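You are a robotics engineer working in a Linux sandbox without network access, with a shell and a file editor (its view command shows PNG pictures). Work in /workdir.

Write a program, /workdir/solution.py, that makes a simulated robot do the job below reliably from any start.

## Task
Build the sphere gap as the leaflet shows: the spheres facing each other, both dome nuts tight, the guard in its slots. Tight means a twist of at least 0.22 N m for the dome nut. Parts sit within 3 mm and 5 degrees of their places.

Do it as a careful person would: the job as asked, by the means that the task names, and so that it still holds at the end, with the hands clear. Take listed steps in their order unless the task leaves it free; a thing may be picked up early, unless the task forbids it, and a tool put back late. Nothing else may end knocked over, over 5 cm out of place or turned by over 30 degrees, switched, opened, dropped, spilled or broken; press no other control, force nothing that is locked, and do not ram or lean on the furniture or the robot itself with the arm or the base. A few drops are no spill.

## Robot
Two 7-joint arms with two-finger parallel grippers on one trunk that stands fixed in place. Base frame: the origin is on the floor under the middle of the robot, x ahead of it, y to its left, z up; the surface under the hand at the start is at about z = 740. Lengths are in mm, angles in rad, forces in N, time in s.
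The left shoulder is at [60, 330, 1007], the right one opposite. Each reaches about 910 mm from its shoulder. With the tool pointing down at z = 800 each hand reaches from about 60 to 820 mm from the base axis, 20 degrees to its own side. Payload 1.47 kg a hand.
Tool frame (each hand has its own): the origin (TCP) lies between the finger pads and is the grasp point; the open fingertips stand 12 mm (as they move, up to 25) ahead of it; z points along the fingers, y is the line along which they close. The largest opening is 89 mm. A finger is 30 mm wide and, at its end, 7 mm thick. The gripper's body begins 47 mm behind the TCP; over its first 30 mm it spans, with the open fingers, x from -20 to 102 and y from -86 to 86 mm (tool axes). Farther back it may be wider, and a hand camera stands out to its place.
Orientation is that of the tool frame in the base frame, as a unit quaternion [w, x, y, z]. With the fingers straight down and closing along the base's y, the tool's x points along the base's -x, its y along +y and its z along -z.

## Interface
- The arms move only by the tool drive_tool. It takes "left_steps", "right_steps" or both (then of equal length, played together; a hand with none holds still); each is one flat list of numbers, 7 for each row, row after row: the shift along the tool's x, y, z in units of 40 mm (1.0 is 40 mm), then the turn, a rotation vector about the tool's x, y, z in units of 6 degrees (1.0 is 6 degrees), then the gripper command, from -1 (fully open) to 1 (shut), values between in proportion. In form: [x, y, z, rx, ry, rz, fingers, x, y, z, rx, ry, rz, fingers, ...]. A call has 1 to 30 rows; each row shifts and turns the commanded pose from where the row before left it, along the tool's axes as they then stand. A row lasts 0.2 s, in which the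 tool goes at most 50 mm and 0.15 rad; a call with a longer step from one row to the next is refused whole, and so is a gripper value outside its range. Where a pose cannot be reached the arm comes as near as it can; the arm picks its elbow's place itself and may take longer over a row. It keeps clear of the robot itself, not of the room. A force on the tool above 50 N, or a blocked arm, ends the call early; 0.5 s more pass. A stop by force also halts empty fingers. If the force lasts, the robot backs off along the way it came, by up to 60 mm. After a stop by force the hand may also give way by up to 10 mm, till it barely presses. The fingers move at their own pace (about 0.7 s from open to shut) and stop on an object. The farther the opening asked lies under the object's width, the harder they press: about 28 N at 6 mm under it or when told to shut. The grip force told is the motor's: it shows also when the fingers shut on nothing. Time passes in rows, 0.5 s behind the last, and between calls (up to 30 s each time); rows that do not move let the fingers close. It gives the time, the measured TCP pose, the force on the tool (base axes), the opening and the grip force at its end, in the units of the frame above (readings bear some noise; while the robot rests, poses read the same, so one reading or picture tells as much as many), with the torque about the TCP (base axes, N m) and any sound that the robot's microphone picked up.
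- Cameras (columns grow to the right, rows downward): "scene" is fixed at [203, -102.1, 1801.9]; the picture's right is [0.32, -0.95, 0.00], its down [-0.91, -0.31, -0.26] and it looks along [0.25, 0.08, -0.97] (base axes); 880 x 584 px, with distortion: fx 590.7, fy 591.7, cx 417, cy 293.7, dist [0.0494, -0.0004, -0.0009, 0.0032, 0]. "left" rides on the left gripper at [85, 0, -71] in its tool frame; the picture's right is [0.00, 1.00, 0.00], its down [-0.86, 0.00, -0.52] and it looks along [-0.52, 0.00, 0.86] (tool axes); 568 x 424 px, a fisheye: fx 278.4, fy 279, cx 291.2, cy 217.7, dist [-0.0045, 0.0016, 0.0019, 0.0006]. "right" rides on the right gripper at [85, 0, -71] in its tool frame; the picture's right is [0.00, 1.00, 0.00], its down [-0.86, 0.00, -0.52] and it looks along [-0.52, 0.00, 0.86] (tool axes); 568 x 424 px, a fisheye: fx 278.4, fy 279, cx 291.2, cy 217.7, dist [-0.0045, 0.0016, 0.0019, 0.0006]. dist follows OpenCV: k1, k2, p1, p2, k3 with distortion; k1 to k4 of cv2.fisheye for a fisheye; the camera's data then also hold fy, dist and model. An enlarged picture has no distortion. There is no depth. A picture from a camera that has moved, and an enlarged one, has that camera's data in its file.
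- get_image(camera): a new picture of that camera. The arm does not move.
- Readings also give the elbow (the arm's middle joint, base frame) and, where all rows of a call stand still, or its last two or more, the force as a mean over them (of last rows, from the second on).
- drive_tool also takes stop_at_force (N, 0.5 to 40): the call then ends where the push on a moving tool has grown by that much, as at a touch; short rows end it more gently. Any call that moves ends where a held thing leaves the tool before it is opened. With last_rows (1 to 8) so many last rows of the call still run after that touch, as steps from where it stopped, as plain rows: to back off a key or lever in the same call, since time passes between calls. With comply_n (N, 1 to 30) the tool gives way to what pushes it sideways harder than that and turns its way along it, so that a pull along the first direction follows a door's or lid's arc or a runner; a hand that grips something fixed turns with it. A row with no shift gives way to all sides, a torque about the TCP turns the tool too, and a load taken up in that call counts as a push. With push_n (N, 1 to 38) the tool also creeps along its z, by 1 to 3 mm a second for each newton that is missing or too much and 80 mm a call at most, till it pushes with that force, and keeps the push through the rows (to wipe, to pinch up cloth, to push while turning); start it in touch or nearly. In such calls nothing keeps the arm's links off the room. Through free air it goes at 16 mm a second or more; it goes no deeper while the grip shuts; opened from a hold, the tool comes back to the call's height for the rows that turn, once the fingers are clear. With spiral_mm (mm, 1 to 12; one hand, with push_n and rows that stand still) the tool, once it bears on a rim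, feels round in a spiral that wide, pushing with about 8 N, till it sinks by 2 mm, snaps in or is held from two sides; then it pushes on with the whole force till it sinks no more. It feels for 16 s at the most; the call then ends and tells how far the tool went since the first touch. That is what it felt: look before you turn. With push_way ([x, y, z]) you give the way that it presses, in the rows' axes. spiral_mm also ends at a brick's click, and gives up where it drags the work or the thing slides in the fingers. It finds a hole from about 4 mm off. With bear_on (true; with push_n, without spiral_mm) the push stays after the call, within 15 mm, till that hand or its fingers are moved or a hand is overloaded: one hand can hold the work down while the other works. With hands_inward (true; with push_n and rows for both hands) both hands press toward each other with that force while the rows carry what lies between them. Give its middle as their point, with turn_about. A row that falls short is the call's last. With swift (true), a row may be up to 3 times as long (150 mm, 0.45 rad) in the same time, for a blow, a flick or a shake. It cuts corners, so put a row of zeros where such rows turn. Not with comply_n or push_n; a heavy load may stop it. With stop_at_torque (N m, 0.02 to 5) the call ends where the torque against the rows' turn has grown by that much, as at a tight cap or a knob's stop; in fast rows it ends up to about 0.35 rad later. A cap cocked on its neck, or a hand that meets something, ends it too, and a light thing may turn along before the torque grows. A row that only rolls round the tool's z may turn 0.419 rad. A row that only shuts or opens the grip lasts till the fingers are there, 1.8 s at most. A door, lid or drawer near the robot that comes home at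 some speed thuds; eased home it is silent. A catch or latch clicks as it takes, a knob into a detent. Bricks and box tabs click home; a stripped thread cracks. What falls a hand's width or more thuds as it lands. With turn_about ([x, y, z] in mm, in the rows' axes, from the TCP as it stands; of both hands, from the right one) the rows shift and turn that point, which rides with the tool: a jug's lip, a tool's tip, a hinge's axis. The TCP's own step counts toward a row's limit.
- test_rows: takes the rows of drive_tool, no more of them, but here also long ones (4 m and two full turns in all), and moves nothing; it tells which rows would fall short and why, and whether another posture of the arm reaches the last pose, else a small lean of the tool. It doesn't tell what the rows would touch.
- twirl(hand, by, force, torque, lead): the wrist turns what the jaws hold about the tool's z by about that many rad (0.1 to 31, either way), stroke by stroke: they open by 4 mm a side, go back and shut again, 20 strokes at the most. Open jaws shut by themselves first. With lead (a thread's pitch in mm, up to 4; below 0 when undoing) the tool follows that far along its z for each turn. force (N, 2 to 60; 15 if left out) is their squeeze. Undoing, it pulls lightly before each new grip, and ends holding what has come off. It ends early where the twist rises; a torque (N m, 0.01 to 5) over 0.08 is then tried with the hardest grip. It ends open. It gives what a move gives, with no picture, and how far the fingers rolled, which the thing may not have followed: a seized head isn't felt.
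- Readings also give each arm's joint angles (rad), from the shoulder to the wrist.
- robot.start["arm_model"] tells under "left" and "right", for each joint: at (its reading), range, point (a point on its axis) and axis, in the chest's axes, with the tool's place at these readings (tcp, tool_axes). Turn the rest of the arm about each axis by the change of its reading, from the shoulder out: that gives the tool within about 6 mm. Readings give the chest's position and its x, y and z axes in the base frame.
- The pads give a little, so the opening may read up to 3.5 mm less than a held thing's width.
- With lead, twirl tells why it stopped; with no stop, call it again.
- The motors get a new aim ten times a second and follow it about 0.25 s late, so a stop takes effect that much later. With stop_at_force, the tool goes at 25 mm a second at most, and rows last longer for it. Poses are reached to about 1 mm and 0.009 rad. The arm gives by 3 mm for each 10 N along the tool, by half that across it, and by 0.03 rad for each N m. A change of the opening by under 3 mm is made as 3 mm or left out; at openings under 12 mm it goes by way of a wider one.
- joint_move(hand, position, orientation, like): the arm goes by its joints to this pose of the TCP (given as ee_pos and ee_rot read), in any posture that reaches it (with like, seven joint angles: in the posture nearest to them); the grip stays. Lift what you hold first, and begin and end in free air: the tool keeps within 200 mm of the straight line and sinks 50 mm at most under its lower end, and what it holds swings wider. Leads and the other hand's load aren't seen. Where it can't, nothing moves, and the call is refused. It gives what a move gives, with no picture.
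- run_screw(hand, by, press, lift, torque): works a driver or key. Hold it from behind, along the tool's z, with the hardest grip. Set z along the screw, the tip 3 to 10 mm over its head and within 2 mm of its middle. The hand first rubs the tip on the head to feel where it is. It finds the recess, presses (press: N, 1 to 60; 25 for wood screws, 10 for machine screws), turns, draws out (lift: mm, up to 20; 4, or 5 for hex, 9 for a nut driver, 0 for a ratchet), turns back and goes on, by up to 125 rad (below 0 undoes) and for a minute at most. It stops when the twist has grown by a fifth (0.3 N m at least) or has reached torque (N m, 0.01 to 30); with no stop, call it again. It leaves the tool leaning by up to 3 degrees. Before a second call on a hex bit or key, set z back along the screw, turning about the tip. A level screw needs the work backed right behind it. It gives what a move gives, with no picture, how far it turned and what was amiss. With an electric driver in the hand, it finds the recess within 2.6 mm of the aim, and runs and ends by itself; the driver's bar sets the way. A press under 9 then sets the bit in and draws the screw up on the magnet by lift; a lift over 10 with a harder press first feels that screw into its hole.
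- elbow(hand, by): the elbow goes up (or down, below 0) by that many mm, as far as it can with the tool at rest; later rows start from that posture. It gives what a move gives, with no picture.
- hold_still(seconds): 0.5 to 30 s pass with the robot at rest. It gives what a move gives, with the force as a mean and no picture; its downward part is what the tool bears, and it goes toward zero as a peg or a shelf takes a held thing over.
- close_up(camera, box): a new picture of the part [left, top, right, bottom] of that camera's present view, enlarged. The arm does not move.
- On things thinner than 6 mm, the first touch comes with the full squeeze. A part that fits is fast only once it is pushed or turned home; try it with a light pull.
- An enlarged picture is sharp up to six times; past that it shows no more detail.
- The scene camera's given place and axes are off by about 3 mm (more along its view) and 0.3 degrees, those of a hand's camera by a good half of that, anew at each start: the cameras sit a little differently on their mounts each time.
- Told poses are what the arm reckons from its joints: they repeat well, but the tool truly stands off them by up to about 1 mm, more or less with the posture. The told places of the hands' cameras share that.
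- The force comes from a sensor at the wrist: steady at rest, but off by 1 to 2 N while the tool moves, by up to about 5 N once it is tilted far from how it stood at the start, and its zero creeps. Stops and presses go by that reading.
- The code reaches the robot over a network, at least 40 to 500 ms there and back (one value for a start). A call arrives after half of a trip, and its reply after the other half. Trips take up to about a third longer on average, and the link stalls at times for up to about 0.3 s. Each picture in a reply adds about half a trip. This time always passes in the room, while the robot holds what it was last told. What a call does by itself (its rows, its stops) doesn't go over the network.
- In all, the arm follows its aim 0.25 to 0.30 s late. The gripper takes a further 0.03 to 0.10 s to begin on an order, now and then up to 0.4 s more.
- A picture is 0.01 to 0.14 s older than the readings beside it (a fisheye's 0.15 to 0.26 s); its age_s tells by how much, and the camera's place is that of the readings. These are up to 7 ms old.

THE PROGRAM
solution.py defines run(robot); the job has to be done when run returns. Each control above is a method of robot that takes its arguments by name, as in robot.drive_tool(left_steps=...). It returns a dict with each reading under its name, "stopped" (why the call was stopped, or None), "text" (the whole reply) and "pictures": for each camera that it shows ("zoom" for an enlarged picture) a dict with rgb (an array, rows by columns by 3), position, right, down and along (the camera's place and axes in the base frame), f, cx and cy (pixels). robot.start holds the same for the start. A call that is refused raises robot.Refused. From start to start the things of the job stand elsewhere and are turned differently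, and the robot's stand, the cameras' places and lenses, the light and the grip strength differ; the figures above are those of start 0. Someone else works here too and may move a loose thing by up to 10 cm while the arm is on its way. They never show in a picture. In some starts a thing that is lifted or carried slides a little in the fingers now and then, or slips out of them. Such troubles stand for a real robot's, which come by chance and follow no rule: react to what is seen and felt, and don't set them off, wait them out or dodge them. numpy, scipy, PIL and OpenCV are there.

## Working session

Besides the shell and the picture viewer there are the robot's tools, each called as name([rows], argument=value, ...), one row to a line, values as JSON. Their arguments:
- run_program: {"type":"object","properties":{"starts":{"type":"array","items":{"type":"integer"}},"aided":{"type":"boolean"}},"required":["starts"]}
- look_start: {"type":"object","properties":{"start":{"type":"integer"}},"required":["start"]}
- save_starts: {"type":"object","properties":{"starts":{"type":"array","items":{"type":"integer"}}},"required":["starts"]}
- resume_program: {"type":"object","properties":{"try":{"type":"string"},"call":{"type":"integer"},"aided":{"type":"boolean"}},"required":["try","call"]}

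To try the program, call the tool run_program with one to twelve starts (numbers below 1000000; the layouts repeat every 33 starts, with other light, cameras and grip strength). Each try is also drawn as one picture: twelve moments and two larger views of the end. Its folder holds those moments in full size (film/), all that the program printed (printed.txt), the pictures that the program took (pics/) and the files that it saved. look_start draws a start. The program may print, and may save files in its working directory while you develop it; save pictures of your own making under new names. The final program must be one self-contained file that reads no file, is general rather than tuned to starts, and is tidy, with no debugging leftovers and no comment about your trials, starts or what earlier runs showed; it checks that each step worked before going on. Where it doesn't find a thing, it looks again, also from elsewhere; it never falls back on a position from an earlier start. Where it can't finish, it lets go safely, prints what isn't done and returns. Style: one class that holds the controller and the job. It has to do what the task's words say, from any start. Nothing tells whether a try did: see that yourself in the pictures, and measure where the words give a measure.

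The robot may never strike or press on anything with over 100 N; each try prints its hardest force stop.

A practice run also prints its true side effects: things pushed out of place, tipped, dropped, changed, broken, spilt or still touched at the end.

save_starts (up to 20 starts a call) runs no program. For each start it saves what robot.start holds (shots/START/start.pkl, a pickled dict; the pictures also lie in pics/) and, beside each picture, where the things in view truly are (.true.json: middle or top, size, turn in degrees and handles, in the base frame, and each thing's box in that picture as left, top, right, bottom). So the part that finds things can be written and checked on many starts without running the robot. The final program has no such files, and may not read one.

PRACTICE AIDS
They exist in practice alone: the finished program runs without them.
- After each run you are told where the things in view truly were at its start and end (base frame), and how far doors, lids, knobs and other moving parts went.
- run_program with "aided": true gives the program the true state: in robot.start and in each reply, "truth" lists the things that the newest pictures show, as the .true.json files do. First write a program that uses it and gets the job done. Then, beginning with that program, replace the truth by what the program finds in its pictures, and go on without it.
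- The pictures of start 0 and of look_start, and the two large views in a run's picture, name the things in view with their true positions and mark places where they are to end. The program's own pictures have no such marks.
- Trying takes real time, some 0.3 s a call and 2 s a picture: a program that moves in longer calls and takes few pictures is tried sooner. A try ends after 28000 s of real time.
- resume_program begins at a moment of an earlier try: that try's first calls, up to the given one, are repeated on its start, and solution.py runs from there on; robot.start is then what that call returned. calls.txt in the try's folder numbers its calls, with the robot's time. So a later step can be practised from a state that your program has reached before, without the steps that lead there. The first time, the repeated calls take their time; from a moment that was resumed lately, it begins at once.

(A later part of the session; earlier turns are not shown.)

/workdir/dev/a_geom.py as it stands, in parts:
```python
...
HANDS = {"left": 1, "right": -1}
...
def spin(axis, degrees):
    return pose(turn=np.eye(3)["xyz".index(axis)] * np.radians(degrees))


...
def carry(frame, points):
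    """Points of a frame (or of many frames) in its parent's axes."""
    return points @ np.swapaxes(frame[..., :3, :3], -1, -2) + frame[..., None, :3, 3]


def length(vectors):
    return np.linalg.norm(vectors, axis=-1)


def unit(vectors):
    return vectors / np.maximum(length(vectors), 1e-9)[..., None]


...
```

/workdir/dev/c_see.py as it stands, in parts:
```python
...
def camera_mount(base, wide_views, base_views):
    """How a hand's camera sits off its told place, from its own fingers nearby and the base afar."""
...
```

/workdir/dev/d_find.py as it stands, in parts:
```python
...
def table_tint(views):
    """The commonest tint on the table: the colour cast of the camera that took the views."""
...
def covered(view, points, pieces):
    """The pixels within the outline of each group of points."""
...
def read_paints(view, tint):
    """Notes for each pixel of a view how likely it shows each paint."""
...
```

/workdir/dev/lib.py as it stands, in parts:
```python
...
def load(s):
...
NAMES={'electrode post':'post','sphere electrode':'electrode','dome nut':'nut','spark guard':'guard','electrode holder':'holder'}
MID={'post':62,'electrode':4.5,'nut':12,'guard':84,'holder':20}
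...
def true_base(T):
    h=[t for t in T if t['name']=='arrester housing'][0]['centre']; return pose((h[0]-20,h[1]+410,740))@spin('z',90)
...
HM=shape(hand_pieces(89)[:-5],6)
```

run_program(starts=[100,101,102,105,106,107,109,110,111,114,115], aided=true)

```text
start 100: the program ran to its end; ended at 20 s after 40 calls; force stops 0; side effects: none; picture: runs/016_start100/film.png
truly, at the start (base frame, mm): electrode post middle [611.0, 215.0, 812.0], turned -5.0 degrees; sphere electrode middle [394.0, 162.0, 761.0], turned -107.0 degrees; electrode post middle [434.0, -67.0, 802.0], turned 113.0 degrees; sphere electrode middle [638.0, -2.0, 757.0], turned 96.0 degrees; spark guard middle [542.0, -310.0, 824.0], turned 7.0 degrees; dome nut middle [635.0, -325.0, 752.0], turned 76.0 degrees; dome nut middle [423.0, -158.0, 752.0], turned -85.0 degrees; electrode holder middle [506.0, 164.0, 760.0], turned -92.0 degrees; varistor middle [440.0, -450.0, 751.0], turned -90.0 degrees; leaflet middle [752.0, -62.0, 873.0], turned -86.0 degrees; arrester housing middle [560.0, -470.0, 791.0], turned -90.0 degrees; varistor middle [440.0, -520.0, 751.0], turned -90.0 degrees
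truly, at the end (base frame, mm): electrode post middle [611.0, 215.0, 812.0], turned -5.0 degrees; sphere electrode middle [394.0, 162.0, 761.0], turned -107.0 degrees; electrode post middle [434.0, -67.0, 802.0], turned 113.0 degrees; sphere electrode middle [638.0, -2.0, 757.0], turned 96.0 degrees; spark guard middle [542.0, -310.0, 824.0], turned 7.0 degrees; dome nut middle [635.0, -325.0, 752.0], turned 76.0 degrees; dome nut middle [423.0, -158.0, 752.0], turned -85.0 degrees; electrode holder middle [506.0, 164.0, 760.0], turned -92.0 degrees; arrester housing middle [560.0, -470.0, 791.0], turned -90.0 degrees; varistor middle [440.0, -450.0, 751.0], turned -90.0 degrees; varistor middle [440.0, -520.0, 751.0], turned -90.0 degrees; varistor middle [560.0, -570.0, 751.0], turned -90.0 degrees; varistor middle [440.0, -590.0, 751.0], turned -90.0 degrees; leaflet middle [752.0, -62.0, 873.0], turned -86.0 degrees

start 101: the program ran to its end; ended at 22 s after 40 calls; force stops 0; side effects: none; picture: runs/016_start101/film.png
truly, at the start (base frame, mm): electrode post middle [583.0, 100.0, 802.0], turned 162.0 degrees; sphere electrode middle [362.0, 45.0, 757.0], turned -23.0 degrees; electrode post middle [450.0, 285.0, 812.0], turned -69.0 degrees; sphere electrode middle [327.0, 180.0, 761.0], turned -160.0 degrees; spark guard middle [518.0, -235.0, 824.0], turned -74.0 degrees; dome nut middle [336.0, -149.0, 752.0], turned -148.0 degrees; dome nut middle [361.0, -339.0, 752.0], turned -29.0 degrees; electrode holder middle [431.0, 238.0, 760.0], turned -94.0 degrees; arrester housing middle [510.0, -420.0, 791.0], turned -90.0 degrees; varistor middle [390.0, -400.0, 751.0], turned -90.0 degrees; leaflet middle [724.0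, -10.0, 873.0], turned -90.0 degrees; varistor middle [390.0, -470.0, 751.0], turned -90.0 degrees; varistor middle [510.0, -520.0, 751.0], turned -90.0 degrees; varistor middle [390.0, -540.0, 751.0], turned -90.0 degrees
truly, at the end (base frame, mm): electrode post middle [583.0, 100.0, 802.0], turned 162.0 degrees; sphere electrode middle [362.0, 45.0, 757.0], turned -23.0 degrees; electrode post middle [450.0, 285.0, 812.0], turned -69.0 degrees; sphere electrode middle [327.0, 180.0, 761.0], turned -160.0 degrees; spark guard middle [518.0, -235.0, 824.0], turned -74.0 degrees; dome nut middle [336.0, -149.0, 752.0], turned -148.0 degrees; dome nut middle [361.0, -339.0, 752.0], turned -29.0 degrees; electrode holder middle [431.0, 238.0, 760.0], turned -94.0 degrees; arrester housing middle [510.0, -420.0, 791.0], turned -90.0 degrees; varistor middle [390.0, -400.0, 751.0], turned -90.0 degrees; varistor middle [390.0, -470.0, 751.0], turned -90.0 degrees; varistor middle [510.0, -520.0, 751.0], turned -90.0 degrees; varistor middle [390.0, -540.0, 751.0], turned -90.0 degrees; leaflet middle [724.0, -10.0, 873.0], turned -90.0 degrees

start 102: the program ran to its end; ended at 14 s after 40 calls; force stops 0; side effects: none; picture: runs/016_start102/film.png
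truly, at the start (base frame, mm): electrode post middle [311.0, 285.0, 802.0], turned -99.0 degrees; sphere electrode middle [403.0, -54.0, 757.0], turned 99.0 degrees; electrode post middle [317.0, 161.0, 802.0], turned -33.0 degrees; sphere electrode middle [423.0, 281.0, 777.0], turned -84.0 degrees; spark guard middle [503.0, -161.0, 824.0], turned -20.0 degrees; dome nut middle [450.0, -287.0, 752.0], turned 109.0 degrees; dome nut middle [388.0, -211.0, 752.0], turned 37.0 degrees; arrester housing middle [510.0, -370.0, 791.0], turned -90.0 degrees; electrode holder middle [427.0, 286.0, 760.0], turned -84.0 degrees; varistor middle [390.0, -350.0, 751.0], turned -90.0 degrees; varistor middle [390.0, -420.0, 751.0], turned -90.0 degrees; varistor middle [510.0, -470.0, 751.0], turned -90.0 degrees; varistor middle [390.0, -490.0, 751.0], turned -90.0 degrees; leaflet middle [733.0, 43.0, 873.0], turned -85.0 degrees
truly, at the end (base frame, mm): electrode post middle [311.0, 285.0, 802.0], turned -99.0 degrees; sphere electrode middle [403.0, -54.0, 757.0], turned 99.0 degrees; electrode post middle [317.0, 161.0, 802.0], turned -33.0 degrees; sphere electrode middle [423.0, 281.0, 777.0], turned -84.0 degrees; spark guard middle [503.0, -161.0, 824.0], turned -20.0 degrees; dome nut middle [450.0, -287.0, 752.0], turned 109.0 degrees; dome nut middle [388.0, -211.0, 752.0], turned 37.0 degrees; electrode holder middle [427.0, 286.0, 760.0], turned -84.0 degrees; arrester housing middle [510.0, -370.0, 791.0], turned -90.0 degrees; varistor middle [390.0, -350.0, 751.0], turned -90.0 degrees; varistor middle [390.0, -420.0, 751.0], turned -90.0 degrees; varistor middle [510.0, -470.0, 751.0], turned -90.0 degrees; varistor middle [390.0, -490.0, 751.0],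 turned -90.0 degrees; leaflet middle [733.0, 43.0, 873.0], turned -85.0 degrees

start 105: the program ran to its end; ended at 18 s after 40 calls; force stops 0; side effects: none; picture: runs/016_start105/film.png
truly, at the start (base frame, mm): electrode post middle [481.0, 306.0, 802.0], turned -174.0 degrees; sphere electrode middle [315.0, 102.0, 757.0], turned 0.0 degrees; electrode post middle [374.0, 184.0, 802.0], turned 155.0 degrees; sphere electrode middle [484.0, 66.0, 767.0], turned -17.0 degrees; spark guard middle [363.0, -128.0, 824.0], turned -93.0 degrees; dome nut middle [539.0, -168.0, 752.0], turned -174.0 degrees; dome nut middle [316.0, -24.0, 752.0], turned -179.0 degrees; electrode holder middle [361.0, 311.0, 760.0], turned -77.0 degrees; arrester housing middle [460.0, -320.0, 791.0], turned -90.0 degrees; varistor middle [340.0, -300.0, 751.0], turned -90.0 degrees; leaflet middle [668.0, 113.0, 873.0], turned -90.0 degrees; varistor middle [340.0, -370.0, 751.0], turned -90.0 degrees
truly, at the end (base frame, mm): electrode post middle [481.0, 306.0, 802.0], turned -174.0 degrees; sphere electrode middle [315.0, 102.0, 757.0], turned 0.0 degrees; electrode post middle [374.0, 184.0, 802.0], turned 155.0 degrees; sphere electrode middle [484.0, 66.0, 767.0], turned -17.0 degrees; spark guard middle [363.0, -128.0, 824.0], turned -93.0 degrees; dome nut middle [539.0, -168.0, 752.0], turned -174.0 degrees; dome nut middle [316.0, -24.0, 752.0], turned -179.0 degrees; arrester housing middle [460.0, -320.0, 791.0], turned -90.0 degrees; electrode holder middle [361.0, 311.0, 760.0], turned -77.0 degrees; varistor middle [340.0, -300.0, 751.0], turned -90.0 degrees; varistor middle [340.0, -370.0, 751.0], turned -90.0 degrees;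 varistor middle [460.0, -420.0, 751.0], turned -90.0 degrees; leaflet middle [668.0, 113.0, 873.0], turned -90.0 degrees; varistor middle [340.0, -440.0, 751.0], turned -90.0 degrees

start 106: the program ran to its end; ended at 17 s after 40 calls; force stops 0; side effects: none; picture: runs/016_start106/film.png
truly, at the start (base frame, mm): electrode post middle [326.0, 183.0, 802.0], turned -29.0 degrees; sphere electrode middle [347.0, 55.0, 757.0], turned -10.0 degrees; electrode post middle [399.0, -23.0, 802.0], turned 148.0 degrees; sphere electrode middle [442.0, 180.0, 757.0], turned 23.0 degrees; spark guard middle [523.0, -260.0, 824.0], turned 20.0 degrees; dome nut middle [572.0, 68.0, 752.0], turned -111.0 degrees; dome nut middle [322.0, -75.0, 752.0], turned -179.0 degrees; arrester housing middle [510.0, -370.0, 791.0], turned -90.0 degrees; varistor middle [390.0, -350.0, 751.0], turned -90.0 degrees; electrode holder middle [470.0, 272.0, 760.0], turned -90.0 degrees; varistor middle [390.0, -420.0, 751.0], turned -90.0 degrees; leaflet middle [718.0, 38.0, 873.0], turned -87.0 degrees; varistor middle [510.0, -470.0, 751.0], turned -90.0 degrees
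truly, at the end (base frame, mm): electrode post middle [326.0, 183.0, 802.0], turned -29.0 degrees; sphere electrode middle [347.0, 55.0, 757.0], turned -10.0 degrees; electrode post middle [399.0, -23.0, 802.0], turned 148.0 degrees; sphere electrode middle [442.0, 180.0, 757.0], turned 23.0 degrees; spark guard middle [523.0, -260.0, 824.0], turned 20.0 degrees; dome nut middle [572.0, 68.0, 752.0], turned -111.0 degrees; dome nut middle [322.0, -75.0, 752.0], turned -179.0 degrees; electrode holder middle [470.0, 272.0, 760.0], turned -90.0 degrees; arrester housing middle [510.0, -370.0, 791.0], turned -90.0 degrees; varistor middle [390.0, -350.0, 751.0], turned -90.0 degrees; varistor middle [390.0, -420.0, 751.0], turned -90.0 degrees; varistor middle [510.0, -470.0, 751.0], turned -90.0 degrees; varistor middle [390.0, -490.0, 751.0], turned -90.0 degrees; leaflet middle [718.0, 38.0, 873.0], turned -87.0 degrees

start 107: the program ran to its end; ended at 23 s after 40 calls; force stops 0; side effects: none; picture: runs/016_start107/film.png
truly, at the start (base frame, mm): electrode post middle [324.0, 81.0, 802.0], turned -111.0 degrees; sphere electrode middle [354.0, 194.0, 777.0], turned -90.0 degrees; electrode post middle [281.0, 196.0, 802.0], turned -60.0 degrees; sphere electrode middle [568.0, -33.0, 757.0], turned -90.0 degrees; spark guard middle [332.0, -117.0, 824.0], turned 42.0 degrees; dome nut middle [435.0, -176.0, 752.0], turned -41.0 degrees; dome nut middle [472.0, -276.0, 752.0], turned 117.0 degrees; electrode holder middle [429.0, 199.0, 760.0], turned -90.0 degrees; leaflet middle [678.0, -47.0, 873.0], turned -90.0 degrees; arrester housing middle [460.0, -420.0, 791.0], turned -90.0 degrees; varistor middle [340.0, -400.0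, 751.0], turned -90.0 degrees; varistor middle [340.0, -470.0, 751.0], turned -90.0 degrees
truly, at the end (base frame, mm): electrode post middle [324.0, 81.0, 802.0], turned -111.0 degrees; sphere electrode middle [354.0, 194.0, 777.0], turned -90.0 degrees; electrode post middle [281.0, 196.0, 802.0], turned -60.0 degrees; sphere electrode middle [568.0, -33.0, 757.0], turned -90.0 degrees; spark guard middle [332.0, -117.0, 824.0], turned 42.0 degrees; dome nut middle [435.0, -176.0, 752.0], turned -41.0 degrees; dome nut middle [472.0, -276.0, 752.0], turned 117.0 degrees; arrester housing middle [460.0, -420.0, 791.0], turned -90.0 degrees; electrode holder middle [429.0, 199.0, 760.0], turned -90.0 degrees; varistor middle [340.0, -400.0, 751.0], turned -90.0 degrees; varistor middle [340.0, -470.0, 751.0], turned -90.0 degrees; varistor middle [460.0, -520.0, 751.0], turned -90.0 degrees; leaflet middle [678.0, -47.0, 873.0], turned -90.0 degrees; varistor middle [340.0, -540.0, 751.0], turned -90.0 degrees

start 109: the program ran to its end; ended at 29 s after 40 calls; force stops 0; side effects: none; picture: runs/016_start109/film.png
truly, at the start (base frame, mm): electrode post middle [296.0, 241.0, 802.0], turned 169.0 degrees; sphere electrode middle [360.0, 26.0, 757.0], turned -95.0 degrees; electrode post middle [521.0, 3.0, 802.0], turned -148.0 degrees; sphere electrode middle [389.0, 177.0, 777.0], turned -85.0 degrees; spark guard middle [360.0, -343.0, 824.0], turned 25.0 degrees; dome nut middle [291.0, -107.0, 752.0], turned -178.0 degrees; dome nut middle [434.0, -244.0, 752.0], turned -75.0 degrees; electrode holder middle [393.0, 182.0, 760.0], turned -85.0 degrees; leaflet middle [671.0, -73.0, 873.0], turned -89.0 degrees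; arrester housing middle [460.0, -470.0, 791.0], turned -90.0 degrees; varistor middle [340.0, -450.0, 751.0], turned -90.0 degrees
truly, at the end (base frame, mm): electrode post middle [296.0, 241.0, 802.0], turned 169.0 degrees; sphere electrode middle [360.0, 26.0, 757.0], turned -95.0 degrees; electrode post middle [521.0, 3.0, 802.0], turned -148.0 degrees; sphere electrode middle [389.0, 177.0, 777.0], turned -85.0 degrees; spark guard middle [360.0, -343.0, 824.0], turned 25.0 degrees; dome nut middle [291.0, -107.0, 752.0], turned -178.0 degrees; dome nut middle [434.0, -244.0, 752.0], turned -75.0 degrees; electrode holder middle [393.0, 182.0, 760.0], turned -85.0 degrees; arrester housing middle [460.0, -470.0, 791.0], turned -90.0 degrees; varistor middle [340.0, -450.0, 751.0], turned -90.0 degrees; varistor middle [340.0, -520.0, 751.0], turned -90.0 degrees; varistor middle [460.0, -570.0, 751.0], turned -90.0 degrees; varistor middle [340.0, -590.0, 751.0], turned -90.0 degrees; leaflet middle [671.0, -73.0, 873.0], turned -89.0 degrees

start 110: the program ran to its end; ended at 20 s after 40 calls; force stops 0; side effects: none; picture: runs/016_start110/film.png
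truly, at the start (base frame, mm): electrode post middle [323.0, 139.0, 802.0], turned 48.0 degrees; sphere electrode middle [326.0, 275.0, 757.0], turned 94.0 degrees; electrode post middle [445.0, 84.0, 816.0], turned -49.0 degrees; sphere electrode middle [383.0, 171.0, 757.0], turned 114.0 degrees; spark guard middle [548.0, -91.0, 824.0], turned 130.0 degrees; dome nut middle [310.0, 31.0, 752.0], turned -48.0 degrees; dome nut middle [565.0, 94.0, 752.0], turned 85.0 degrees; varistor middle [390.0, -250.0, 751.0], turned -90.0 degrees; electrode holder middle [470.0, 370.0, 760.0], turned -90.0 degrees; arrester housing middle [510.0, -270.0, 791.0], turned -90.0 degrees; varistor middle [390.0, -320.0, 751.0], turned -90.0 degrees; leaflet middle [729.0, 125.0, 873.0], turned -88.0 degrees; varistor middle [390.0, -390.0, 751.0], turned -90.0 degrees; varistor middle [510.0, -370.0, 751.0], turned -90.0 degrees
truly, at the end (base frame, mm): electrode post middle [323.0, 139.0, 802.0], turned 48.0 degrees; sphere electrode middle [326.0, 275.0, 757.0], turned 94.0 degrees; electrode post middle [445.0, 84.0, 816.0], turned -49.0 degrees; sphere electrode middle [383.0, 171.0, 757.0], turned 114.0 degrees; spark guard middle [548.0, -91.0, 824.0], turned 130.0 degrees; dome nut middle [310.0, 31.0, 752.0], turned -48.0 degrees; dome nut middle [565.0, 94.0, 752.0], turned 85.0 degrees; electrode holder middle [470.0, 370.0, 760.0], turned -90.0 degrees; arrester housing middle [510.0, -270.0, 791.0], turned -90.0 degrees; varistor middle [390.0, -250.0, 751.0], turned -90.0 degrees; varistor middle [390.0, -320.0, 751.0], turned -90.0 degrees; varistor middle [510.0, -370.0, 751.0], turned -90.0 degrees; varistor middle [390.0, -390.0, 751.0], turned -90.0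 degrees; leaflet middle [729.0, 125.0, 873.0], turned -88.0 degrees

start 111: the program ran to its end; ended at 22 s after 41 calls; force stops 0; side effects: none; picture: runs/016_start111/film.png
truly, at the start (base frame, mm): electrode post middle [308.0, 163.0, 802.0], turned -78.0 degrees; sphere electrode middle [372.0, 62.0, 768.0], turned -141.0 degrees; electrode post middle [302.0, 410.0, 802.0], turned -50.0 degrees; sphere electrode middle [296.0, 304.0, 761.0], turned 170.0 degrees; spark guard middle [409.0, -159.0, 824.0], turned -107.0 degrees; dome nut middle [365.0, 176.0, 752.0], turned 88.0 degrees; dome nut middle [294.0, -140.0, 752.0], turned -53.0 degrees; electrode holder middle [402.0, 329.0, 760.0], turned -96.0 degrees; arrester housing middle [460.0, -320.0, 791.0], turned -90.0 degrees; leaflet middle [653.0, 89.0, 873.0], turned -89.0 degrees; varistor middle [340.0, -300.0, 751.0], turned -90.0 degrees; varistor middle [340.0, -370.0, 751.0], turned -90.0 degrees; varistor middle [460.0, -420.0, 751.0], turned -90.0 degrees; varistor middle [340.0, -440.0, 751.0], turned -90.0 degrees
truly, at the end (base frame, mm): electrode post middle [308.0, 163.0, 802.0], turned -78.0 degrees; sphere electrode middle [372.0, 62.0, 768.0], turned -141.0 degrees; electrode post middle [302.0, 410.0, 802.0], turned -50.0 degrees; sphere electrode middle [296.0, 304.0, 761.0], turned 170.0 degrees; spark guard middle [409.0, -159.0, 824.0], turned -107.0 degrees; dome nut middle [365.0, 176.0, 752.0], turned 88.0 degrees; dome nut middle [294.0, -140.0, 752.0], turned -53.0 degrees; electrode holder middle [402.0, 329.0, 760.0], turned -96.0 degrees; arrester housing middle [460.0, -320.0, 791.0], turned -90.0 degrees; varistor middle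 [340.0, -300.0, 751.0], turned -90.0 degrees; varistor middle [340.0, -370.0, 751.0], turned -90.0 degrees; varistor middle [460.0, -420.0, 751.0], turned -90.0 degrees; leaflet middle [653.0, 89.0, 873.0], turned -89.0 degrees; varistor middle [340.0, -440.0, 751.0], turned -90.0 degrees

start 114: the program ran to its end; ended at 25 s after 40 calls; force stops 0; side effects: none; picture: runs/016_start114/film.png
truly, at the start (base frame, mm): electrode post middle [269.0, 172.0, 802.0], turned 47.0 degrees; sphere electrode middle [367.0, -112.0, 767.0], turned -138.0 degrees; electrode post middle [248.0, -7.0, 802.0], turned -62.0 degrees; sphere electrode middle [370.0, 21.0, 757.0], turned -170.0 degrees; spark guard middle [430.0, -395.0, 824.0], turned 17.0 degrees; dome nut middle [519.0, -65.0, 752.0], turned -150.0 degrees; dome nut middle [279.0, -319.0, 752.0], turned 162.0 degrees; leaflet middle [663.0, -130.0, 873.0], turned -90.0 degrees; electrode holder middle [396.0, 107.0, 760.0], turned -93.0 degrees; arrester housing middle [460.0, -520.0, 791.0], turned -90.0 degrees; varistor middle [340.0, -500.0, 751.0], turned -90.0 degrees; varistor middle [340.0, -570.0, 751.0], turned -90.0 degrees
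truly, at the end (base frame, mm): electrode post middle [269.0, 172.0, 802.0], turned 47.0 degrees; sphere electrode middle [367.0, -112.0, 767.0], turned -138.0 degrees; electrode post middle [248.0, -7.0, 802.0], turned -62.0 degrees; sphere electrode middle [370.0, 21.0, 757.0], turned -170.0 degrees; spark guard middle [430.0, -395.0, 824.0], turned 17.0 degrees; dome nut middle [519.0, -65.0, 752.0], turned -150.0 degrees; dome nut middle [279.0, -319.0, 752.0], turned 162.0 degrees; electrode holder middle [396.0, 107.0, 760.0], turned -93.0 degrees; arrester housing middle [460.0, -520.0, 791.0], turned -90.0 degrees; varistor middle [340.0, -500.0, 751.0], turned -90.0 degrees; varistor middle [340.0, -570.0, 751.0], turned -90.0 degrees; varistor middle [460.0, -620.0, 751.0], turned -90.0 degrees; leaflet middle [663.0, -130.0, 873.0], turned -90.0 degrees; varistor middle [340.0, -640.0, 751.0], turned -90.0 degrees

start 115: the program ran to its end; ended at 15 s after 40 calls; force stops 0; side effects: none; picture: runs/016_start115/film.png
truly, at the start (base frame, mm): electrode post middle [481.0, -24.0, 816.0], turned 153.0 degrees; sphere electrode middle [292.0, 59.0, 757.0], turned 95.0 degrees; electrode post middle [403.0, 145.0, 816.0], turned 119.0 degrees; sphere electrode middle [439.0, 326.0, 761.0], turned 16.0 degrees; spark guard middle [385.0, -177.0, 824.0], turned -29.0 degrees; dome nut middle [482.0, -284.0, 752.0], turned -14.0 degrees; dome nut middle [281.0, -220.0, 752.0], turned -133.0 degrees; arrester housing middle [460.0, -370.0, 791.0], turned -90.0 degrees; varistor middle [340.0, -350.0, 751.0], turned -90.0 degrees; electrode holder middle [420.0, 268.0, 760.0], turned -97.0 degrees; leaflet middle [679.0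, -47.0, 873.0], turned -85.0 degrees; varistor middle [340.0, -420.0, 751.0], turned -90.0 degrees; varistor middle [460.0, -470.0, 751.0], turned -90.0 degrees; varistor middle [340.0, -490.0, 751.0], turned -90.0 degrees
truly, at the end (base frame, mm): electrode post middle [481.0, -24.0, 816.0], turned 153.0 degrees; sphere electrode middle [292.0, 59.0, 757.0], turned 95.0 degrees; electrode post middle [403.0, 145.0, 816.0], turned 119.0 degrees; sphere electrode middle [439.0, 326.0, 761.0], turned 16.0 degrees; spark guard middle [385.0, -177.0, 824.0], turned -29.0 degrees; dome nut middle [482.0, -284.0, 752.0], turned -14.0 degrees; dome nut middle [281.0, -220.0, 752.0], turned -133.0 degrees; electrode holder middle [420.0, 268.0, 760.0], turned -97.0 degrees; arrester housing middle [460.0, -370.0, 791.0], turned -90.0 degrees; varistor middle [340.0, -350.0, 751.0], turned -90.0 degrees; varistor middle [340.0, -420.0, 751.0], turned -90.0 degrees; leaflet middle [679.0, -47.0, 873.0], turned -85.0 degrees; varistor middle [460.0, -470.0, 751.0], turned -90.0 degrees; varistor middle [340.0, -490.0, 751.0], turned -90.0 degrees
```

run_program(starts=[116,118,120,123,124,125,127,128,129,131], aided=true)

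```text
start 116: the program ran to its end; ended at 22 s after 41 calls; force stops 0; side effects: none; picture: runs/017_start116/film.png
truly, at the start (base frame, mm): electrode post middle [608.0, 3.0, 802.0], turned -51.0 degrees; sphere electrode middle [351.0, 53.0, 757.0], turned 113.0 degrees; electrode post middle [590.0, -100.0, 816.0], turned 148.0 degrees; sphere electrode middle [461.0, 110.0, 777.0], turned -89.0 degrees; spark guard middle [501.0, -280.0, 824.0], turned -11.0 degrees; dome nut middle [417.0, -130.0, 752.0], turned 28.0 degrees; dome nut middle [465.0, -425.0, 752.0], turned -60.0 degrees; electrode holder middle [466.0, 114.0, 760.0], turned -89.0 degrees; varistor middle [440.0, -500.0, 751.0], turned -90.0 degrees; arrester housing middle [560.0, -520.0, 791.0], turned -90.0 degrees; varistor middle [440.0, -570.0, 751.0], turned -90.0 degrees; leaflet middle [775.0, -186.0, 873.0], turned -84.0 degrees; varistor middle [440.0, -640.0, 751.0], turned -90.0 degrees
truly, at the end (base frame, mm): electrode post middle [608.0, 3.0, 802.0], turned -51.0 degrees; sphere electrode middle [351.0, 53.0, 757.0], turned 113.0 degrees; electrode post middle [590.0, -100.0, 816.0], turned 148.0 degrees; sphere electrode middle [461.0, 110.0, 777.0], turned -89.0 degrees; spark guard middle [501.0, -280.0, 824.0], turned -11.0 degrees; dome nut middle [417.0, -130.0, 752.0], turned 28.0 degrees; dome nut middle [465.0, -425.0, 752.0], turned -60.0 degrees; arrester housing middle [560.0, -520.0, 791.0], turned -90.0 degrees; electrode holder middle [466.0, 114.0, 760.0], turned -89.0 degrees; varistor middle [440.0, -500.0, 751.0], turned -90.0 degrees; varistor middle [440.0, -570.0, 751.0], turned -90.0 degrees; leaflet middle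 [775.0, -186.0, 873.0], turned -84.0 degrees; varistor middle [560.0, -620.0, 751.0], turned -90.0 degrees; varistor middle [440.0, -640.0, 751.0], turned -90.0 degrees

start 118: the program ran to its end; ended at 29 s after 41 calls; force stops 0; side effects: none; picture: runs/017_start118/film.png
truly, at the start (base frame, mm): electrode post middle [332.0, 243.0, 802.0], turned -85.0 degrees; sphere electrode middle [353.0, 115.0, 757.0], turned 176.0 degrees; electrode post middle [356.0, -118.0, 802.0], turned -29.0 degrees; sphere electrode middle [374.0, 39.0, 763.0], turned -168.0 degrees; spark guard middle [464.0, -277.0, 824.0], turned -125.0 degrees; dome nut middle [252.0, 41.0, 752.0], turned 55.0 degrees; dome nut middle [519.0, -178.0, 752.0], turned -155.0 degrees; electrode holder middle [426.0, 186.0, 760.0], turned -84.0 degrees; arrester housing middle [460.0, -470.0, 791.0], turned -90.0 degrees; varistor middle [340.0, -450.0, 751.0], turned -90.0 degrees; varistor middle [340.0, -520.0, 751.0], turned -90.0 degrees; leaflet middle [708.0, -114.0, 873.0], turned -81.0 degrees; varistor middle [460.0, -570.0, 751.0], turned -90.0 degrees; varistor middle [340.0, -590.0, 751.0], turned -90.0 degrees
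truly, at the end (base frame, mm): electrode post middle [332.0, 243.0, 802.0], turned -85.0 degrees; sphere electrode middle [353.0, 115.0, 757.0], turned 176.0 degrees; electrode post middle [356.0, -118.0, 802.0], turned -29.0 degrees; sphere electrode middle [374.0, 39.0, 763.0], turned -168.0 degrees; spark guard middle [464.0, -277.0, 824.0], turned -125.0 degrees; dome nut middle [252.0, 41.0, 752.0], turned 55.0 degrees; dome nut middle [519.0, -178.0, 752.0], turned -155.0 degrees; electrode holder middle [426.0, 186.0, 760.0], turned -84.0 degrees; arrester housing middle [460.0, -470.0, 791.0], turned -90.0 degrees; varistor middle [340.0, -450.0, 751.0], turned -90.0 degrees; varistor middle [340.0, -520.0, 751.0], turned -90.0 degrees; varistor middle [460.0, -570.0, 751.0], turned -90.0 degrees; varistor middle [340.0, -590.0, 751.0], turned -90.0 degrees; leaflet middle [708.0, -114.0, 873.0], turned -81.0 degrees

start 120: the program ran to its end; ended at 32 s after 40 calls; force stops 0; side effects: none; picture: runs/017_start120/film.png
truly, at the start (base frame, mm): electrode post middle [457.0, 140.0, 816.0], turned 155.0 degrees; sphere electrode middle [314.0, 234.0, 757.0], turned -60.0 degrees; electrode post middle [495.0, 65.0, 816.0], turned -47.0 degrees; sphere electrode middle [350.0, 87.0, 757.0], turned -127.0 degrees; spark guard middle [503.0, -222.0, 824.0], turned 47.0 degrees; dome nut middle [427.0, -119.0, 752.0], turned -99.0 degrees; dome nut middle [349.0, -287.0, 752.0], turned -82.0 degrees; arrester housing middle [510.0, -370.0, 791.0], turned -90.0 degrees; electrode holder middle [468.0, 259.0, 760.0], turned -90.0 degrees; varistor middle [390.0, -350.0, 751.0], turned -90.0 degrees; leaflet middle [702.0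, -61.0, 873.0], turned -96.0 degrees; varistor middle [390.0, -420.0, 751.0], turned -90.0 degrees; varistor middle [510.0, -470.0, 751.0], turned -90.0 degrees; varistor middle [390.0, -490.0, 751.0], turned -90.0 degrees
truly, at the end (base frame, mm): electrode post middle [457.0, 140.0, 816.0], turned 155.0 degrees; sphere electrode middle [314.0, 234.0, 757.0], turned -60.0 degrees; electrode post middle [495.0, 65.0, 816.0], turned -47.0 degrees; sphere electrode middle [350.0, 87.0, 757.0], turned -127.0 degrees; spark guard middle [503.0, -222.0, 824.0], turned 47.0 degrees; dome nut middle [427.0, -119.0, 752.0], turned -99.0 degrees; dome nut middle [349.0, -287.0, 752.0], turned -82.0 degrees; electrode holder middle [468.0, 259.0, 760.0], turned -90.0 degrees; arrester housing middle [510.0, -370.0, 791.0], turned -90.0 degrees; varistor middle [390.0, -350.0, 751.0], turned -90.0 degrees; leaflet middle [702.0, -61.0, 873.0], turned -96.0 degrees; varistor middle [390.0, -420.0, 751.0], turned -90.0 degrees; varistor middle [510.0, -470.0, 751.0], turned -90.0 degrees; varistor middle [390.0, -490.0, 751.0], turned -90.0 degrees

start 123: the program ran to its end; ended at 15 s after 40 calls; force stops 0; side effects: none; picture: runs/017_start123/film.png
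truly, at the start (base frame, mm): electrode post middle [611.0, 216.0, 759.0], turned -79.0 degrees; sphere electrode middle [368.0, -22.0, 757.0], turned 168.0 degrees; electrode post middle [540.0, -31.0, 816.0], turned -4.0 degrees; sphere electrode middle [376.0, 190.0, 765.0], turned -70.0 degrees; spark guard middle [538.0, -343.0, 824.0], turned 112.0 degrees; dome nut middle [426.0, -219.0, 752.0], turned -57.0 degrees; dome nut middle [501.0, -249.0, 752.0], turned 119.0 degrees; electrode holder middle [430.0, 172.0, 760.0], turned -86.0 degrees; arrester housing middle [510.0, -470.0, 791.0], turned -90.0 degrees; varistor middle [390.0, -450.0, 751.0], turned -90.0 degrees; varistor middle [390.0, -520.0, 751.0], turned -90.0 degrees; varistor middle [510.0, -570.0, 751.0], turned -90.0 degrees; varistor middle [390.0, -590.0, 751.0], turned -90.0 degrees; leaflet middle [744.0, -126.0, 873.0], turned -78.0 degrees
truly, at the end (base frame, mm): electrode post middle [611.0, 216.0, 759.0], turned -79.0 degrees; sphere electrode middle [368.0, -22.0, 757.0], turned 168.0 degrees; electrode post middle [540.0, -31.0, 816.0], turned -4.0 degrees; sphere electrode middle [376.0, 190.0, 765.0], turned -70.0 degrees; spark guard middle [538.0, -343.0, 824.0], turned 112.0 degrees; dome nut middle [426.0, -219.0, 752.0], turned -57.0 degrees; dome nut middle [501.0, -249.0, 752.0], turned 119.0 degrees; electrode holder middle [430.0, 172.0, 760.0], turned -86.0 degrees; arrester housing middle [510.0, -470.0, 791.0], turned -90.0 degrees; varistor middle [390.0, -450.0, 751.0], turned -90.0 degrees; varistor middle [390.0, -520.0, 751.0], turned -90.0 degrees; varistor middle [510.0, -570.0, 751.0], turned -90.0 degrees; leaflet middle [744.0, -126.0, 873.0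], turned -78.0 degrees; varistor middle [390.0, -590.0, 751.0], turned -90.0 degrees

start 124: the program ran to its end; ended at 15 s after 40 calls; force stops 0; side effects: none; picture: runs/017_start124/film.png
truly, at the start (base frame, mm): electrode post middle [386.0, 238.0, 802.0], turned 83.0 degrees; sphere electrode middle [577.0, 88.0, 763.0], turned -24.0 degrees; electrode post middle [580.0, -76.0, 816.0], turned 56.0 degrees; sphere electrode middle [538.0, 227.0, 777.0], turned -98.0 degrees; spark guard middle [480.0, -232.0, 824.0], turned 95.0 degrees; dome nut middle [580.0, -170.0, 752.0], turned -165.0 degrees; dome nut middle [411.0, -40.0, 752.0], turned 126.0 degrees; electrode holder middle [543.0, 231.0, 760.0], turned -98.0 degrees; varistor middle [440.0, -400.0, 751.0], turned -90.0 degrees; arrester housing middle [560.0, -420.0, 791.0], turned -90.0 degrees; varistor middle [440.0, -470.0, 751.0], turned -90.0 degrees; leaflet middle [774.0, -10.0, 873.0], turned -90.0 degrees
truly, at the end (base frame, mm): electrode post middle [386.0, 238.0, 802.0], turned 83.0 degrees; sphere electrode middle [577.0, 88.0, 763.0], turned -24.0 degrees; electrode post middle [580.0, -76.0, 816.0], turned 56.0 degrees; sphere electrode middle [538.0, 227.0, 777.0], turned -98.0 degrees; spark guard middle [480.0, -232.0, 824.0], turned 95.0 degrees; dome nut middle [580.0, -170.0, 752.0], turned -165.0 degrees; dome nut middle [411.0, -40.0, 752.0], turned 126.0 degrees; electrode holder middle [543.0, 231.0, 760.0], turned -98.0 degrees; arrester housing middle [560.0, -420.0, 791.0], turned -90.0 degrees; varistor middle [440.0, -400.0, 751.0], turned -90.0 degrees; varistor middle [440.0, -470.0, 751.0], turned -90.0 degrees; varistor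 middle [560.0, -520.0, 751.0], turned -90.0 degrees; varistor middle [440.0, -540.0, 751.0], turned -90.0 degrees; leaflet middle [774.0, -10.0, 873.0], turned -90.0 degrees

start 125: the program ran to its end; ended at 24 s after 40 calls; force stops 0; side effects: none; picture: runs/017_start125/film.png
truly, at the start (base frame, mm): electrode post middle [466.0, 109.0, 802.0], turned -19.0 degrees; sphere electrode middle [505.0, -8.0, 768.0], turned -26.0 degrees; electrode post middle [472.0, 281.0, 812.0], turned -73.0 degrees; sphere electrode middle [358.0, 122.0, 757.0], turned -90.0 degrees; spark guard middle [611.0, -316.0, 824.0], turned -78.0 degrees; dome nut middle [623.0, -187.0, 752.0], turned 83.0 degrees; dome nut middle [518.0, -261.0, 752.0], turned 98.0 degrees; electrode holder middle [518.0, 221.0, 760.0], turned -97.0 degrees; varistor middle [440.0, -400.0, 751.0], turned -90.0 degrees; arrester housing middle [560.0, -420.0, 791.0], turned -90.0 degrees; leaflet middle [772.0, 46.0, 873.0], turned -86.0 degrees; varistor middle [440.0, -470.0, 751.0], turned -90.0 degrees
truly, at the end (base frame, mm): electrode post middle [466.0, 109.0, 802.0], turned -19.0 degrees; sphere electrode middle [505.0, -8.0, 768.0], turned -26.0 degrees; electrode post middle [472.0, 281.0, 812.0], turned -73.0 degrees; sphere electrode middle [358.0, 122.0, 757.0], turned -90.0 degrees; spark guard middle [611.0, -316.0, 824.0], turned -78.0 degrees; dome nut middle [623.0, -187.0, 752.0], turned 83.0 degrees; dome nut middle [518.0, -261.0, 752.0], turned 98.0 degrees; electrode holder middle [518.0, 221.0, 760.0], turned -97.0 degrees; arrester housing middle [560.0, -420.0, 791.0], turned -90.0 degrees; varistor middle [440.0, -400.0, 751.0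], turned -90.0 degrees; varistor middle [440.0, -470.0, 751.0], turned -90.0 degrees; leaflet middle [772.0, 46.0, 873.0], turned -86.0 degrees; varistor middle [560.0, -520.0, 751.0], turned -90.0 degrees; varistor middle [440.0, -540.0, 751.0], turned -90.0 degrees

start 127: the program ran to its end; ended at 29 s after 40 calls; force stops 0; side effects: none; picture: runs/017_start127/film.png
truly, at the start (base frame, mm): electrode post middle [479.0, 72.0, 802.0], turned -165.0 degrees; sphere electrode middle [239.0, 116.0, 757.0], turned -87.0 degrees; electrode post middle [374.0, -9.0, 802.0], turned 118.0 degrees; sphere electrode middle [353.0, 72.0, 757.0], turned -178.0 degrees; spark guard middle [379.0, -273.0, 824.0], turned 21.0 degrees; dome nut middle [280.0, -209.0, 752.0], turned 84.0 degrees; dome nut middle [286.0, -39.0, 752.0], turned 45.0 degrees; electrode holder middle [413.0, 191.0, 760.0], turned -88.0 degrees; leaflet middle [633.0, -152.0, 873.0], turned -88.0 degrees; arrester housing middle [460.0, -470.0, 791.0], turned -90.0 degrees; varistor middle [340.0, -450.0, 751.0], turned -90.0 degrees
truly, at the end (base frame, mm): electrode post middle [479.0, 72.0, 802.0], turned -165.0 degrees; sphere electrode middle [239.0, 116.0, 757.0], turned -87.0 degrees; electrode post middle [374.0, -9.0, 802.0], turned 118.0 degrees; sphere electrode middle [353.0, 72.0, 757.0], turned -178.0 degrees; spark guard middle [379.0, -273.0, 824.0], turned 21.0 degrees; dome nut middle [280.0, -209.0, 752.0], turned 84.0 degrees; dome nut middle [286.0, -39.0, 752.0], turned 45.0 degrees; electrode holder middle [413.0, 191.0, 760.0], turned -88.0 degrees; arrester housing middle [460.0, -470.0, 791.0], turned -90.0 degrees; varistor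 middle [340.0, -450.0, 751.0], turned -90.0 degrees; leaflet middle [633.0, -152.0, 873.0], turned -88.0 degrees; varistor middle [340.0, -520.0, 751.0], turned -90.0 degrees; varistor middle [460.0, -570.0, 751.0], turned -90.0 degrees; varistor middle [340.0, -590.0, 751.0], turned -90.0 degrees

start 128: the program ran to its end; ended at 22 s after 40 calls; force stops 0; side effects: none; picture: runs/017_start128/film.png
truly, at the start (base frame, mm): electrode post middle [258.0, 14.0, 802.0], turned -121.0 degrees; sphere electrode middle [303.0, -31.0, 757.0], turned 97.0 degrees; electrode post middle [585.0, 248.0, 802.0], turned 138.0 degrees; sphere electrode middle [373.0, 95.0, 763.0], turned -176.0 degrees; spark guard middle [417.0, -252.0, 824.0], turned -166.0 degrees; dome nut middle [277.0, -75.0, 752.0], turned 62.0 degrees; dome nut middle [522.0, -9.0, 752.0], turned 31.0 degrees; electrode holder middle [420.0, 220.0, 760.0], turned -90.0 degrees; arrester housing middle [460.0, -420.0, 791.0], turned -90.0 degrees; leaflet middle [698.0, -25.0, 873.0], turned -81.0 degrees; varistor middle [340.0, -400.0, 751.0], turned -90.0 degrees; varistor middle [340.0, -470.0, 751.0], turned -90.0 degrees
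truly, at the end (base frame, mm): electrode post middle [258.0, 14.0, 802.0], turned -121.0 degrees; sphere electrode middle [303.0, -31.0, 757.0], turned 97.0 degrees; electrode post middle [585.0, 248.0, 802.0], turned 138.0 degrees; sphere electrode middle [373.0, 95.0, 763.0], turned -176.0 degrees; spark guard middle [417.0, -252.0, 824.0], turned -166.0 degrees; dome nut middle [277.0, -75.0, 752.0], turned 62.0 degrees; dome nut middle [522.0, -9.0, 752.0], turned 31.0 degrees; electrode holder middle [420.0, 220.0, 760.0], turned -90.0 degrees; arrester housing middle [460.0, -420.0, 791.0], turned -90.0 degrees; varistor middle [340.0, -400.0, 751.0], turned -90.0 degrees; varistor middle [340.0, -470.0, 751.0], turned -90.0 degrees; varistor middle [460.0, -520.0, 751.0], turned -90.0 degrees; varistor middle [340.0, -540.0, 751.0], turned -90.0 degrees; leaflet middle [698.0, -25.0, 873.0], turned -81.0 degrees

start 129: the program ran to its end; ended at 20 s after 40 calls; force stops 0; side effects: none; picture: runs/017_start129/film.png
truly, at the start (base frame, mm): electrode post middle [629.0, 22.0, 802.0], turned -64.0 degrees; sphere electrode middle [369.0, 202.0, 757.0], turned 119.0 degrees; electrode post middle [616.0, 111.0, 802.0], turned 102.0 degrees; sphere electrode middle [520.0, 174.0, 761.0], turned -142.0 degrees; spark guard middle [601.0, -274.0, 824.0], turned -14.0 degrees; dome nut middle [372.0, -94.0, 752.0], turned -39.0 degrees; dome nut middle [404.0, -265.0, 752.0], turned -59.0 degrees; electrode holder middle [536.0, 233.0, 760.0], turned -88.0 degrees; leaflet middle [774.0, -10.0, 873.0], turned -90.0 degrees; varistor middle [440.0, -400.0, 751.0], turned -90.0 degrees; arrester housing middle [560.0, -420.0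, 791.0], turned -90.0 degrees; varistor middle [440.0, -470.0, 751.0], turned -90.0 degrees
truly, at the end (base frame, mm): electrode post middle [629.0, 22.0, 802.0], turned -64.0 degrees; sphere electrode middle [369.0, 202.0, 757.0], turned 119.0 degrees; electrode post middle [616.0, 111.0, 802.0], turned 102.0 degrees; sphere electrode middle [520.0, 174.0, 761.0], turned -142.0 degrees; spark guard middle [601.0, -274.0, 824.0], turned -14.0 degrees; dome nut middle [372.0, -94.0, 752.0], turned -39.0 degrees; dome nut middle [404.0, -265.0, 752.0], turned -59.0 degrees; electrode holder middle [536.0, 233.0, 760.0], turned -88.0 degrees; arrester housing middle [560.0, -420.0, 791.0], turned -90.0 degrees; varistor middle [440.0, -400.0, 751.0], turned -90.0 degrees; varistor middle [440.0, -470.0, 751.0], turned -90.0 degrees; varistor middle [560.0, -520.0, 751.0], turned -90.0 degrees; varistor middle [440.0, -540.0, 751.0], turned -90.0 degrees; leaflet middle [774.0, -10.0, 873.0], turned -90.0 degrees

start 131: the program ran to its end; ended at 17 s after 40 calls; force stops 0; side effects: none; picture: runs/017_start131/film.png
truly, at the start (base frame, mm): electrode post middle [731.0, -40.0, 802.0], turned -112.0 degrees; sphere electrode middle [533.0, -24.0, 763.0], turned -164.0 degrees; electrode post middle [529.0, 261.0, 802.0], turned 6.0 degrees; sphere electrode middle [647.0, 90.0, 771.0], turned -16.0 degrees; spark guard middle [589.0, -280.0, 824.0], turned -31.0 degrees; dome nut middle [534.0, -112.0, 752.0], turned 86.0 degrees; dome nut middle [494.0, -216.0, 752.0], turned 93.0 degrees; electrode holder middle [653.0, 217.0, 760.0], turned -94.0 degrees; varistor middle [540.0, -400.0, 751.0], turned -90.0 degrees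; varistor middle [540.0, -470.0, 751.0], turned -90.0 degrees; arrester housing middle [660.0, -420.0, 791.0], turned -90.0 degrees
truly, at the end (base frame, mm): electrode post middle [731.0, -40.0, 802.0], turned -112.0 degrees; sphere electrode middle [533.0, -24.0, 763.0], turned -164.0 degrees; electrode post middle [529.0, 261.0, 802.0], turned 6.0 degrees; sphere electrode middle [647.0, 90.0, 771.0], turned -16.0 degrees; spark guard middle [589.0, -280.0, 824.0], turned -31.0 degrees; dome nut middle [534.0, -112.0, 752.0], turned 86.0 degrees; dome nut middle [494.0, -216.0, 752.0], turned 93.0 degrees; electrode holder middle [653.0, 217.0, 760.0], turned -94.0 degrees; arrester housing middle [660.0, -420.0, 791.0], turned -90.0 degrees; varistor middle [540.0, -400.0, 751.0], turned -90.0 degrees; varistor middle [540.0, -470.0, 751.0], turned -90.0 degrees; varistor middle [660.0, -520.0, 751.0], turned -90.0 degrees; leaflet middle [898.0, -99.0, 873.0], turned -87.0 degrees; varistor middle [540.0, -540.0, 751.0], turned -90.0 degrees
```

```bash
cd /workdir/dev && cat >> lib.py <<'EOF'
ALL=list(range(99,132)); ALL[ALL.index(122)]=23
def prep(s):
    """like prepared, with the calibration cached"""
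    V,T=load(s); W=[v for v in V if v.tag=='wide']; B=true_base(T); f=f'/workdir/dev/cache/{s}.pkl'
    if not os.path.exists(f):
        pickle.dump({h:camera_mount(B,[v for v in W if v.side==h],[v for v in V if v.side==h and v.tag=='base']) for h in HANDS},open(f,'wb'))
    out=pickle.load(open(f,'rb'))
    for h in HANDS:
        mine=[v for v in W if v.side==h]; tint=table_tint(mine)
        for v in V:
            if v.side==h: v.camera=v.told@out[h][0]
        for v in mine:
            read_paints(v,tint); v.open[covered(v,carry(v.tool,HM.skin),HM.parts)]=0
    return V,W,T,out
def miss(k,F,T):
    """(mm, degrees) off the truth"""
    if k=='base': B=true_base(T); return length(F[:3,3]-B[:3,3]),np.degrees(np.arccos(min(1,abs(F[:3,0]@B[:3,0]))))
    best=(999,999)
    for t in T:
        if NAMES.get(t['name'],t['name'])!=k: continue
        y=np.radians(t['yaw']); X=np.array([np.cos(y),np.sin(y),0]); ang=lambda c:np.degrees(np.arccos(np.clip(c,-1,1)))
        if k=='leaflet': d=length(carry(F@spin('x',30),np.array([[0,96.5,133]]))[0]-t['centre']); a=ang(F[:3,0]@X)
        else:
            d=length(carry(F,np.array([[0,0,MID[k]]]))[0]-t['centre'])
            if k=='electrode': a=ang(unit(F[:3,2]*(1,1,0))@X)
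            elif k=='nut': a=ang(F[2,2])
            elif k=='holder': a=ang(F[:3,0]@X)
            else: a=max(ang(abs(unit(F[:3,0]*(1,1,0))@X)),abs(ang(F[2,2])-t['tilt']))
        if d<best[0]: best=(d,a)
    return best
EOF
mkdir -p cache; cat > t7.py <<'EOF'
from lib import *
for s in ALL[int(sys.argv[1])::2]:
    V,W,T,cal=prep(s); B=true_base(T)
    print(s,B[:2,3],*[ '%s d %s'%(h[0],(cal[h][1][:2,3]-B[:2,3])) for h in HANDS],'leaflet' in [t['name'] for t in T],len(T),flush=True)
EOF
export OMP_NUM_THREADS=1; (time python3 t7.py 0 > o0.txt) 2>&1 | grep real & python3 t7.py 1 > o1.txt; wait; sort -n o0.txt o1.txt
```

```text
real	0m21.406s
23 [540. -10.] l d [1.28 0.64] r d [ 0.63 -0.84] True 14
99 [540. -10.] l d [ 0.08 -0.51] r d [-0.33  0.1 ] True 14
100 [540. -60.] l d [ 0.19 -0.22] r d [-2.19 -2.51] True 14
101 [490. -10.] l d [0.32 1.11] r d [-0.07 -1.61] True 14
102 [490.  40.] l d [ 0.24 -0.8 ] r d [-0.36 -0.55] True 14
103 [490.  90.] l d [ 1.1  -1.68] r d [ 1.82 -0.95] True 14
104 [490.  40.] l d [-0.8 -0. ] r d [0.5  0.09] True 14
105 [440.  90.] l d [-0.67 -0.58] r d [ 0.59 -0.43] True 14
106 [490.  40.] l d [ 1.78 -0.33] r d [ 0.3  -0.87] True 14
107 [440. -10.] l d [ 0.77 -0.8 ] r d [ 0.19 -1.05] True 14
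108 [440.  40.] l d [-1.36 -0.34] r d [-2.13  0.79] True 14
109 [440. -60.] l d [-0.2   1.42] r d [0.84 0.02] True 14
110 [490. 140.] l d [0.91 0.5 ] r d [-0.39 -0.6 ] True 14
111 [440.  90.] l d [-2.23  1.46] r d [ 0.15 -0.42] True 14
112 [490.  40.] l d [-0.67  0.18] r d [ 0.77 -1.76] True 14
113 [540.  90.] l d [-0.33 -0.24] r d [-0.05 -0.  ] True 14
114 [ 440. -110.] l d [0.2  1.85] r d [ 0.83 -1.05] True 14
115 [440.  40.] l d [-0.83 -0.68] r d [-1.   -0.85] True 14
116 [ 540. -110.] l d [0.8  1.02] r d [-0.06 -1.1 ] True 14
117 [490. -60.] l d [ 0.38 -0.27] r d [-0.31  1.03] True 14
118 [440. -60.] l d [-0.13 -0.01] r d [-1.84 -0.69] True 14
119 [440.  40.] l d [-0.52 -0.23] r d [1.76 0.05] True 14
120 [490.  40.] l d [0.18 2.22] r d [-1.26 -0.11] True 14
121 [490. -10.] l d [-1.47 -0.8 ] r d [-1.44 -0.87] True 14
123 [490. -60.] l d [ 0.28 -1.22] r d [-0.5  -0.83] True 14
124 [540. -10.] l d [ 0.92 -0.76] r d [-0.04 -1.5 ] True 14
125 [540. -10.] l d [ 0.36 -0.77] r d [-0.04 -0.74] True 14
126 [540.  40.] l d [-1.18  0.48] r d [-1.46 -0.41] True 14
127 [440. -60.] l d [0.75 1.4 ] r d [ 0.53 -1.02] True 14
128 [440. -10.] l d [-1.25 -0.61] r d [-0.6  -0.63] True 14
129 [540. -10.] l d [-1.58 -1.4 ] r d [-1.52 -2.35] True 14
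130 [490. -60.] l d [-1.82 -0.35] r d [ 0.18 -0.79] True 14
131 [640. -10.] l d [0.04 1.6 ] r d [ 0.22 -0.21] True 14
```

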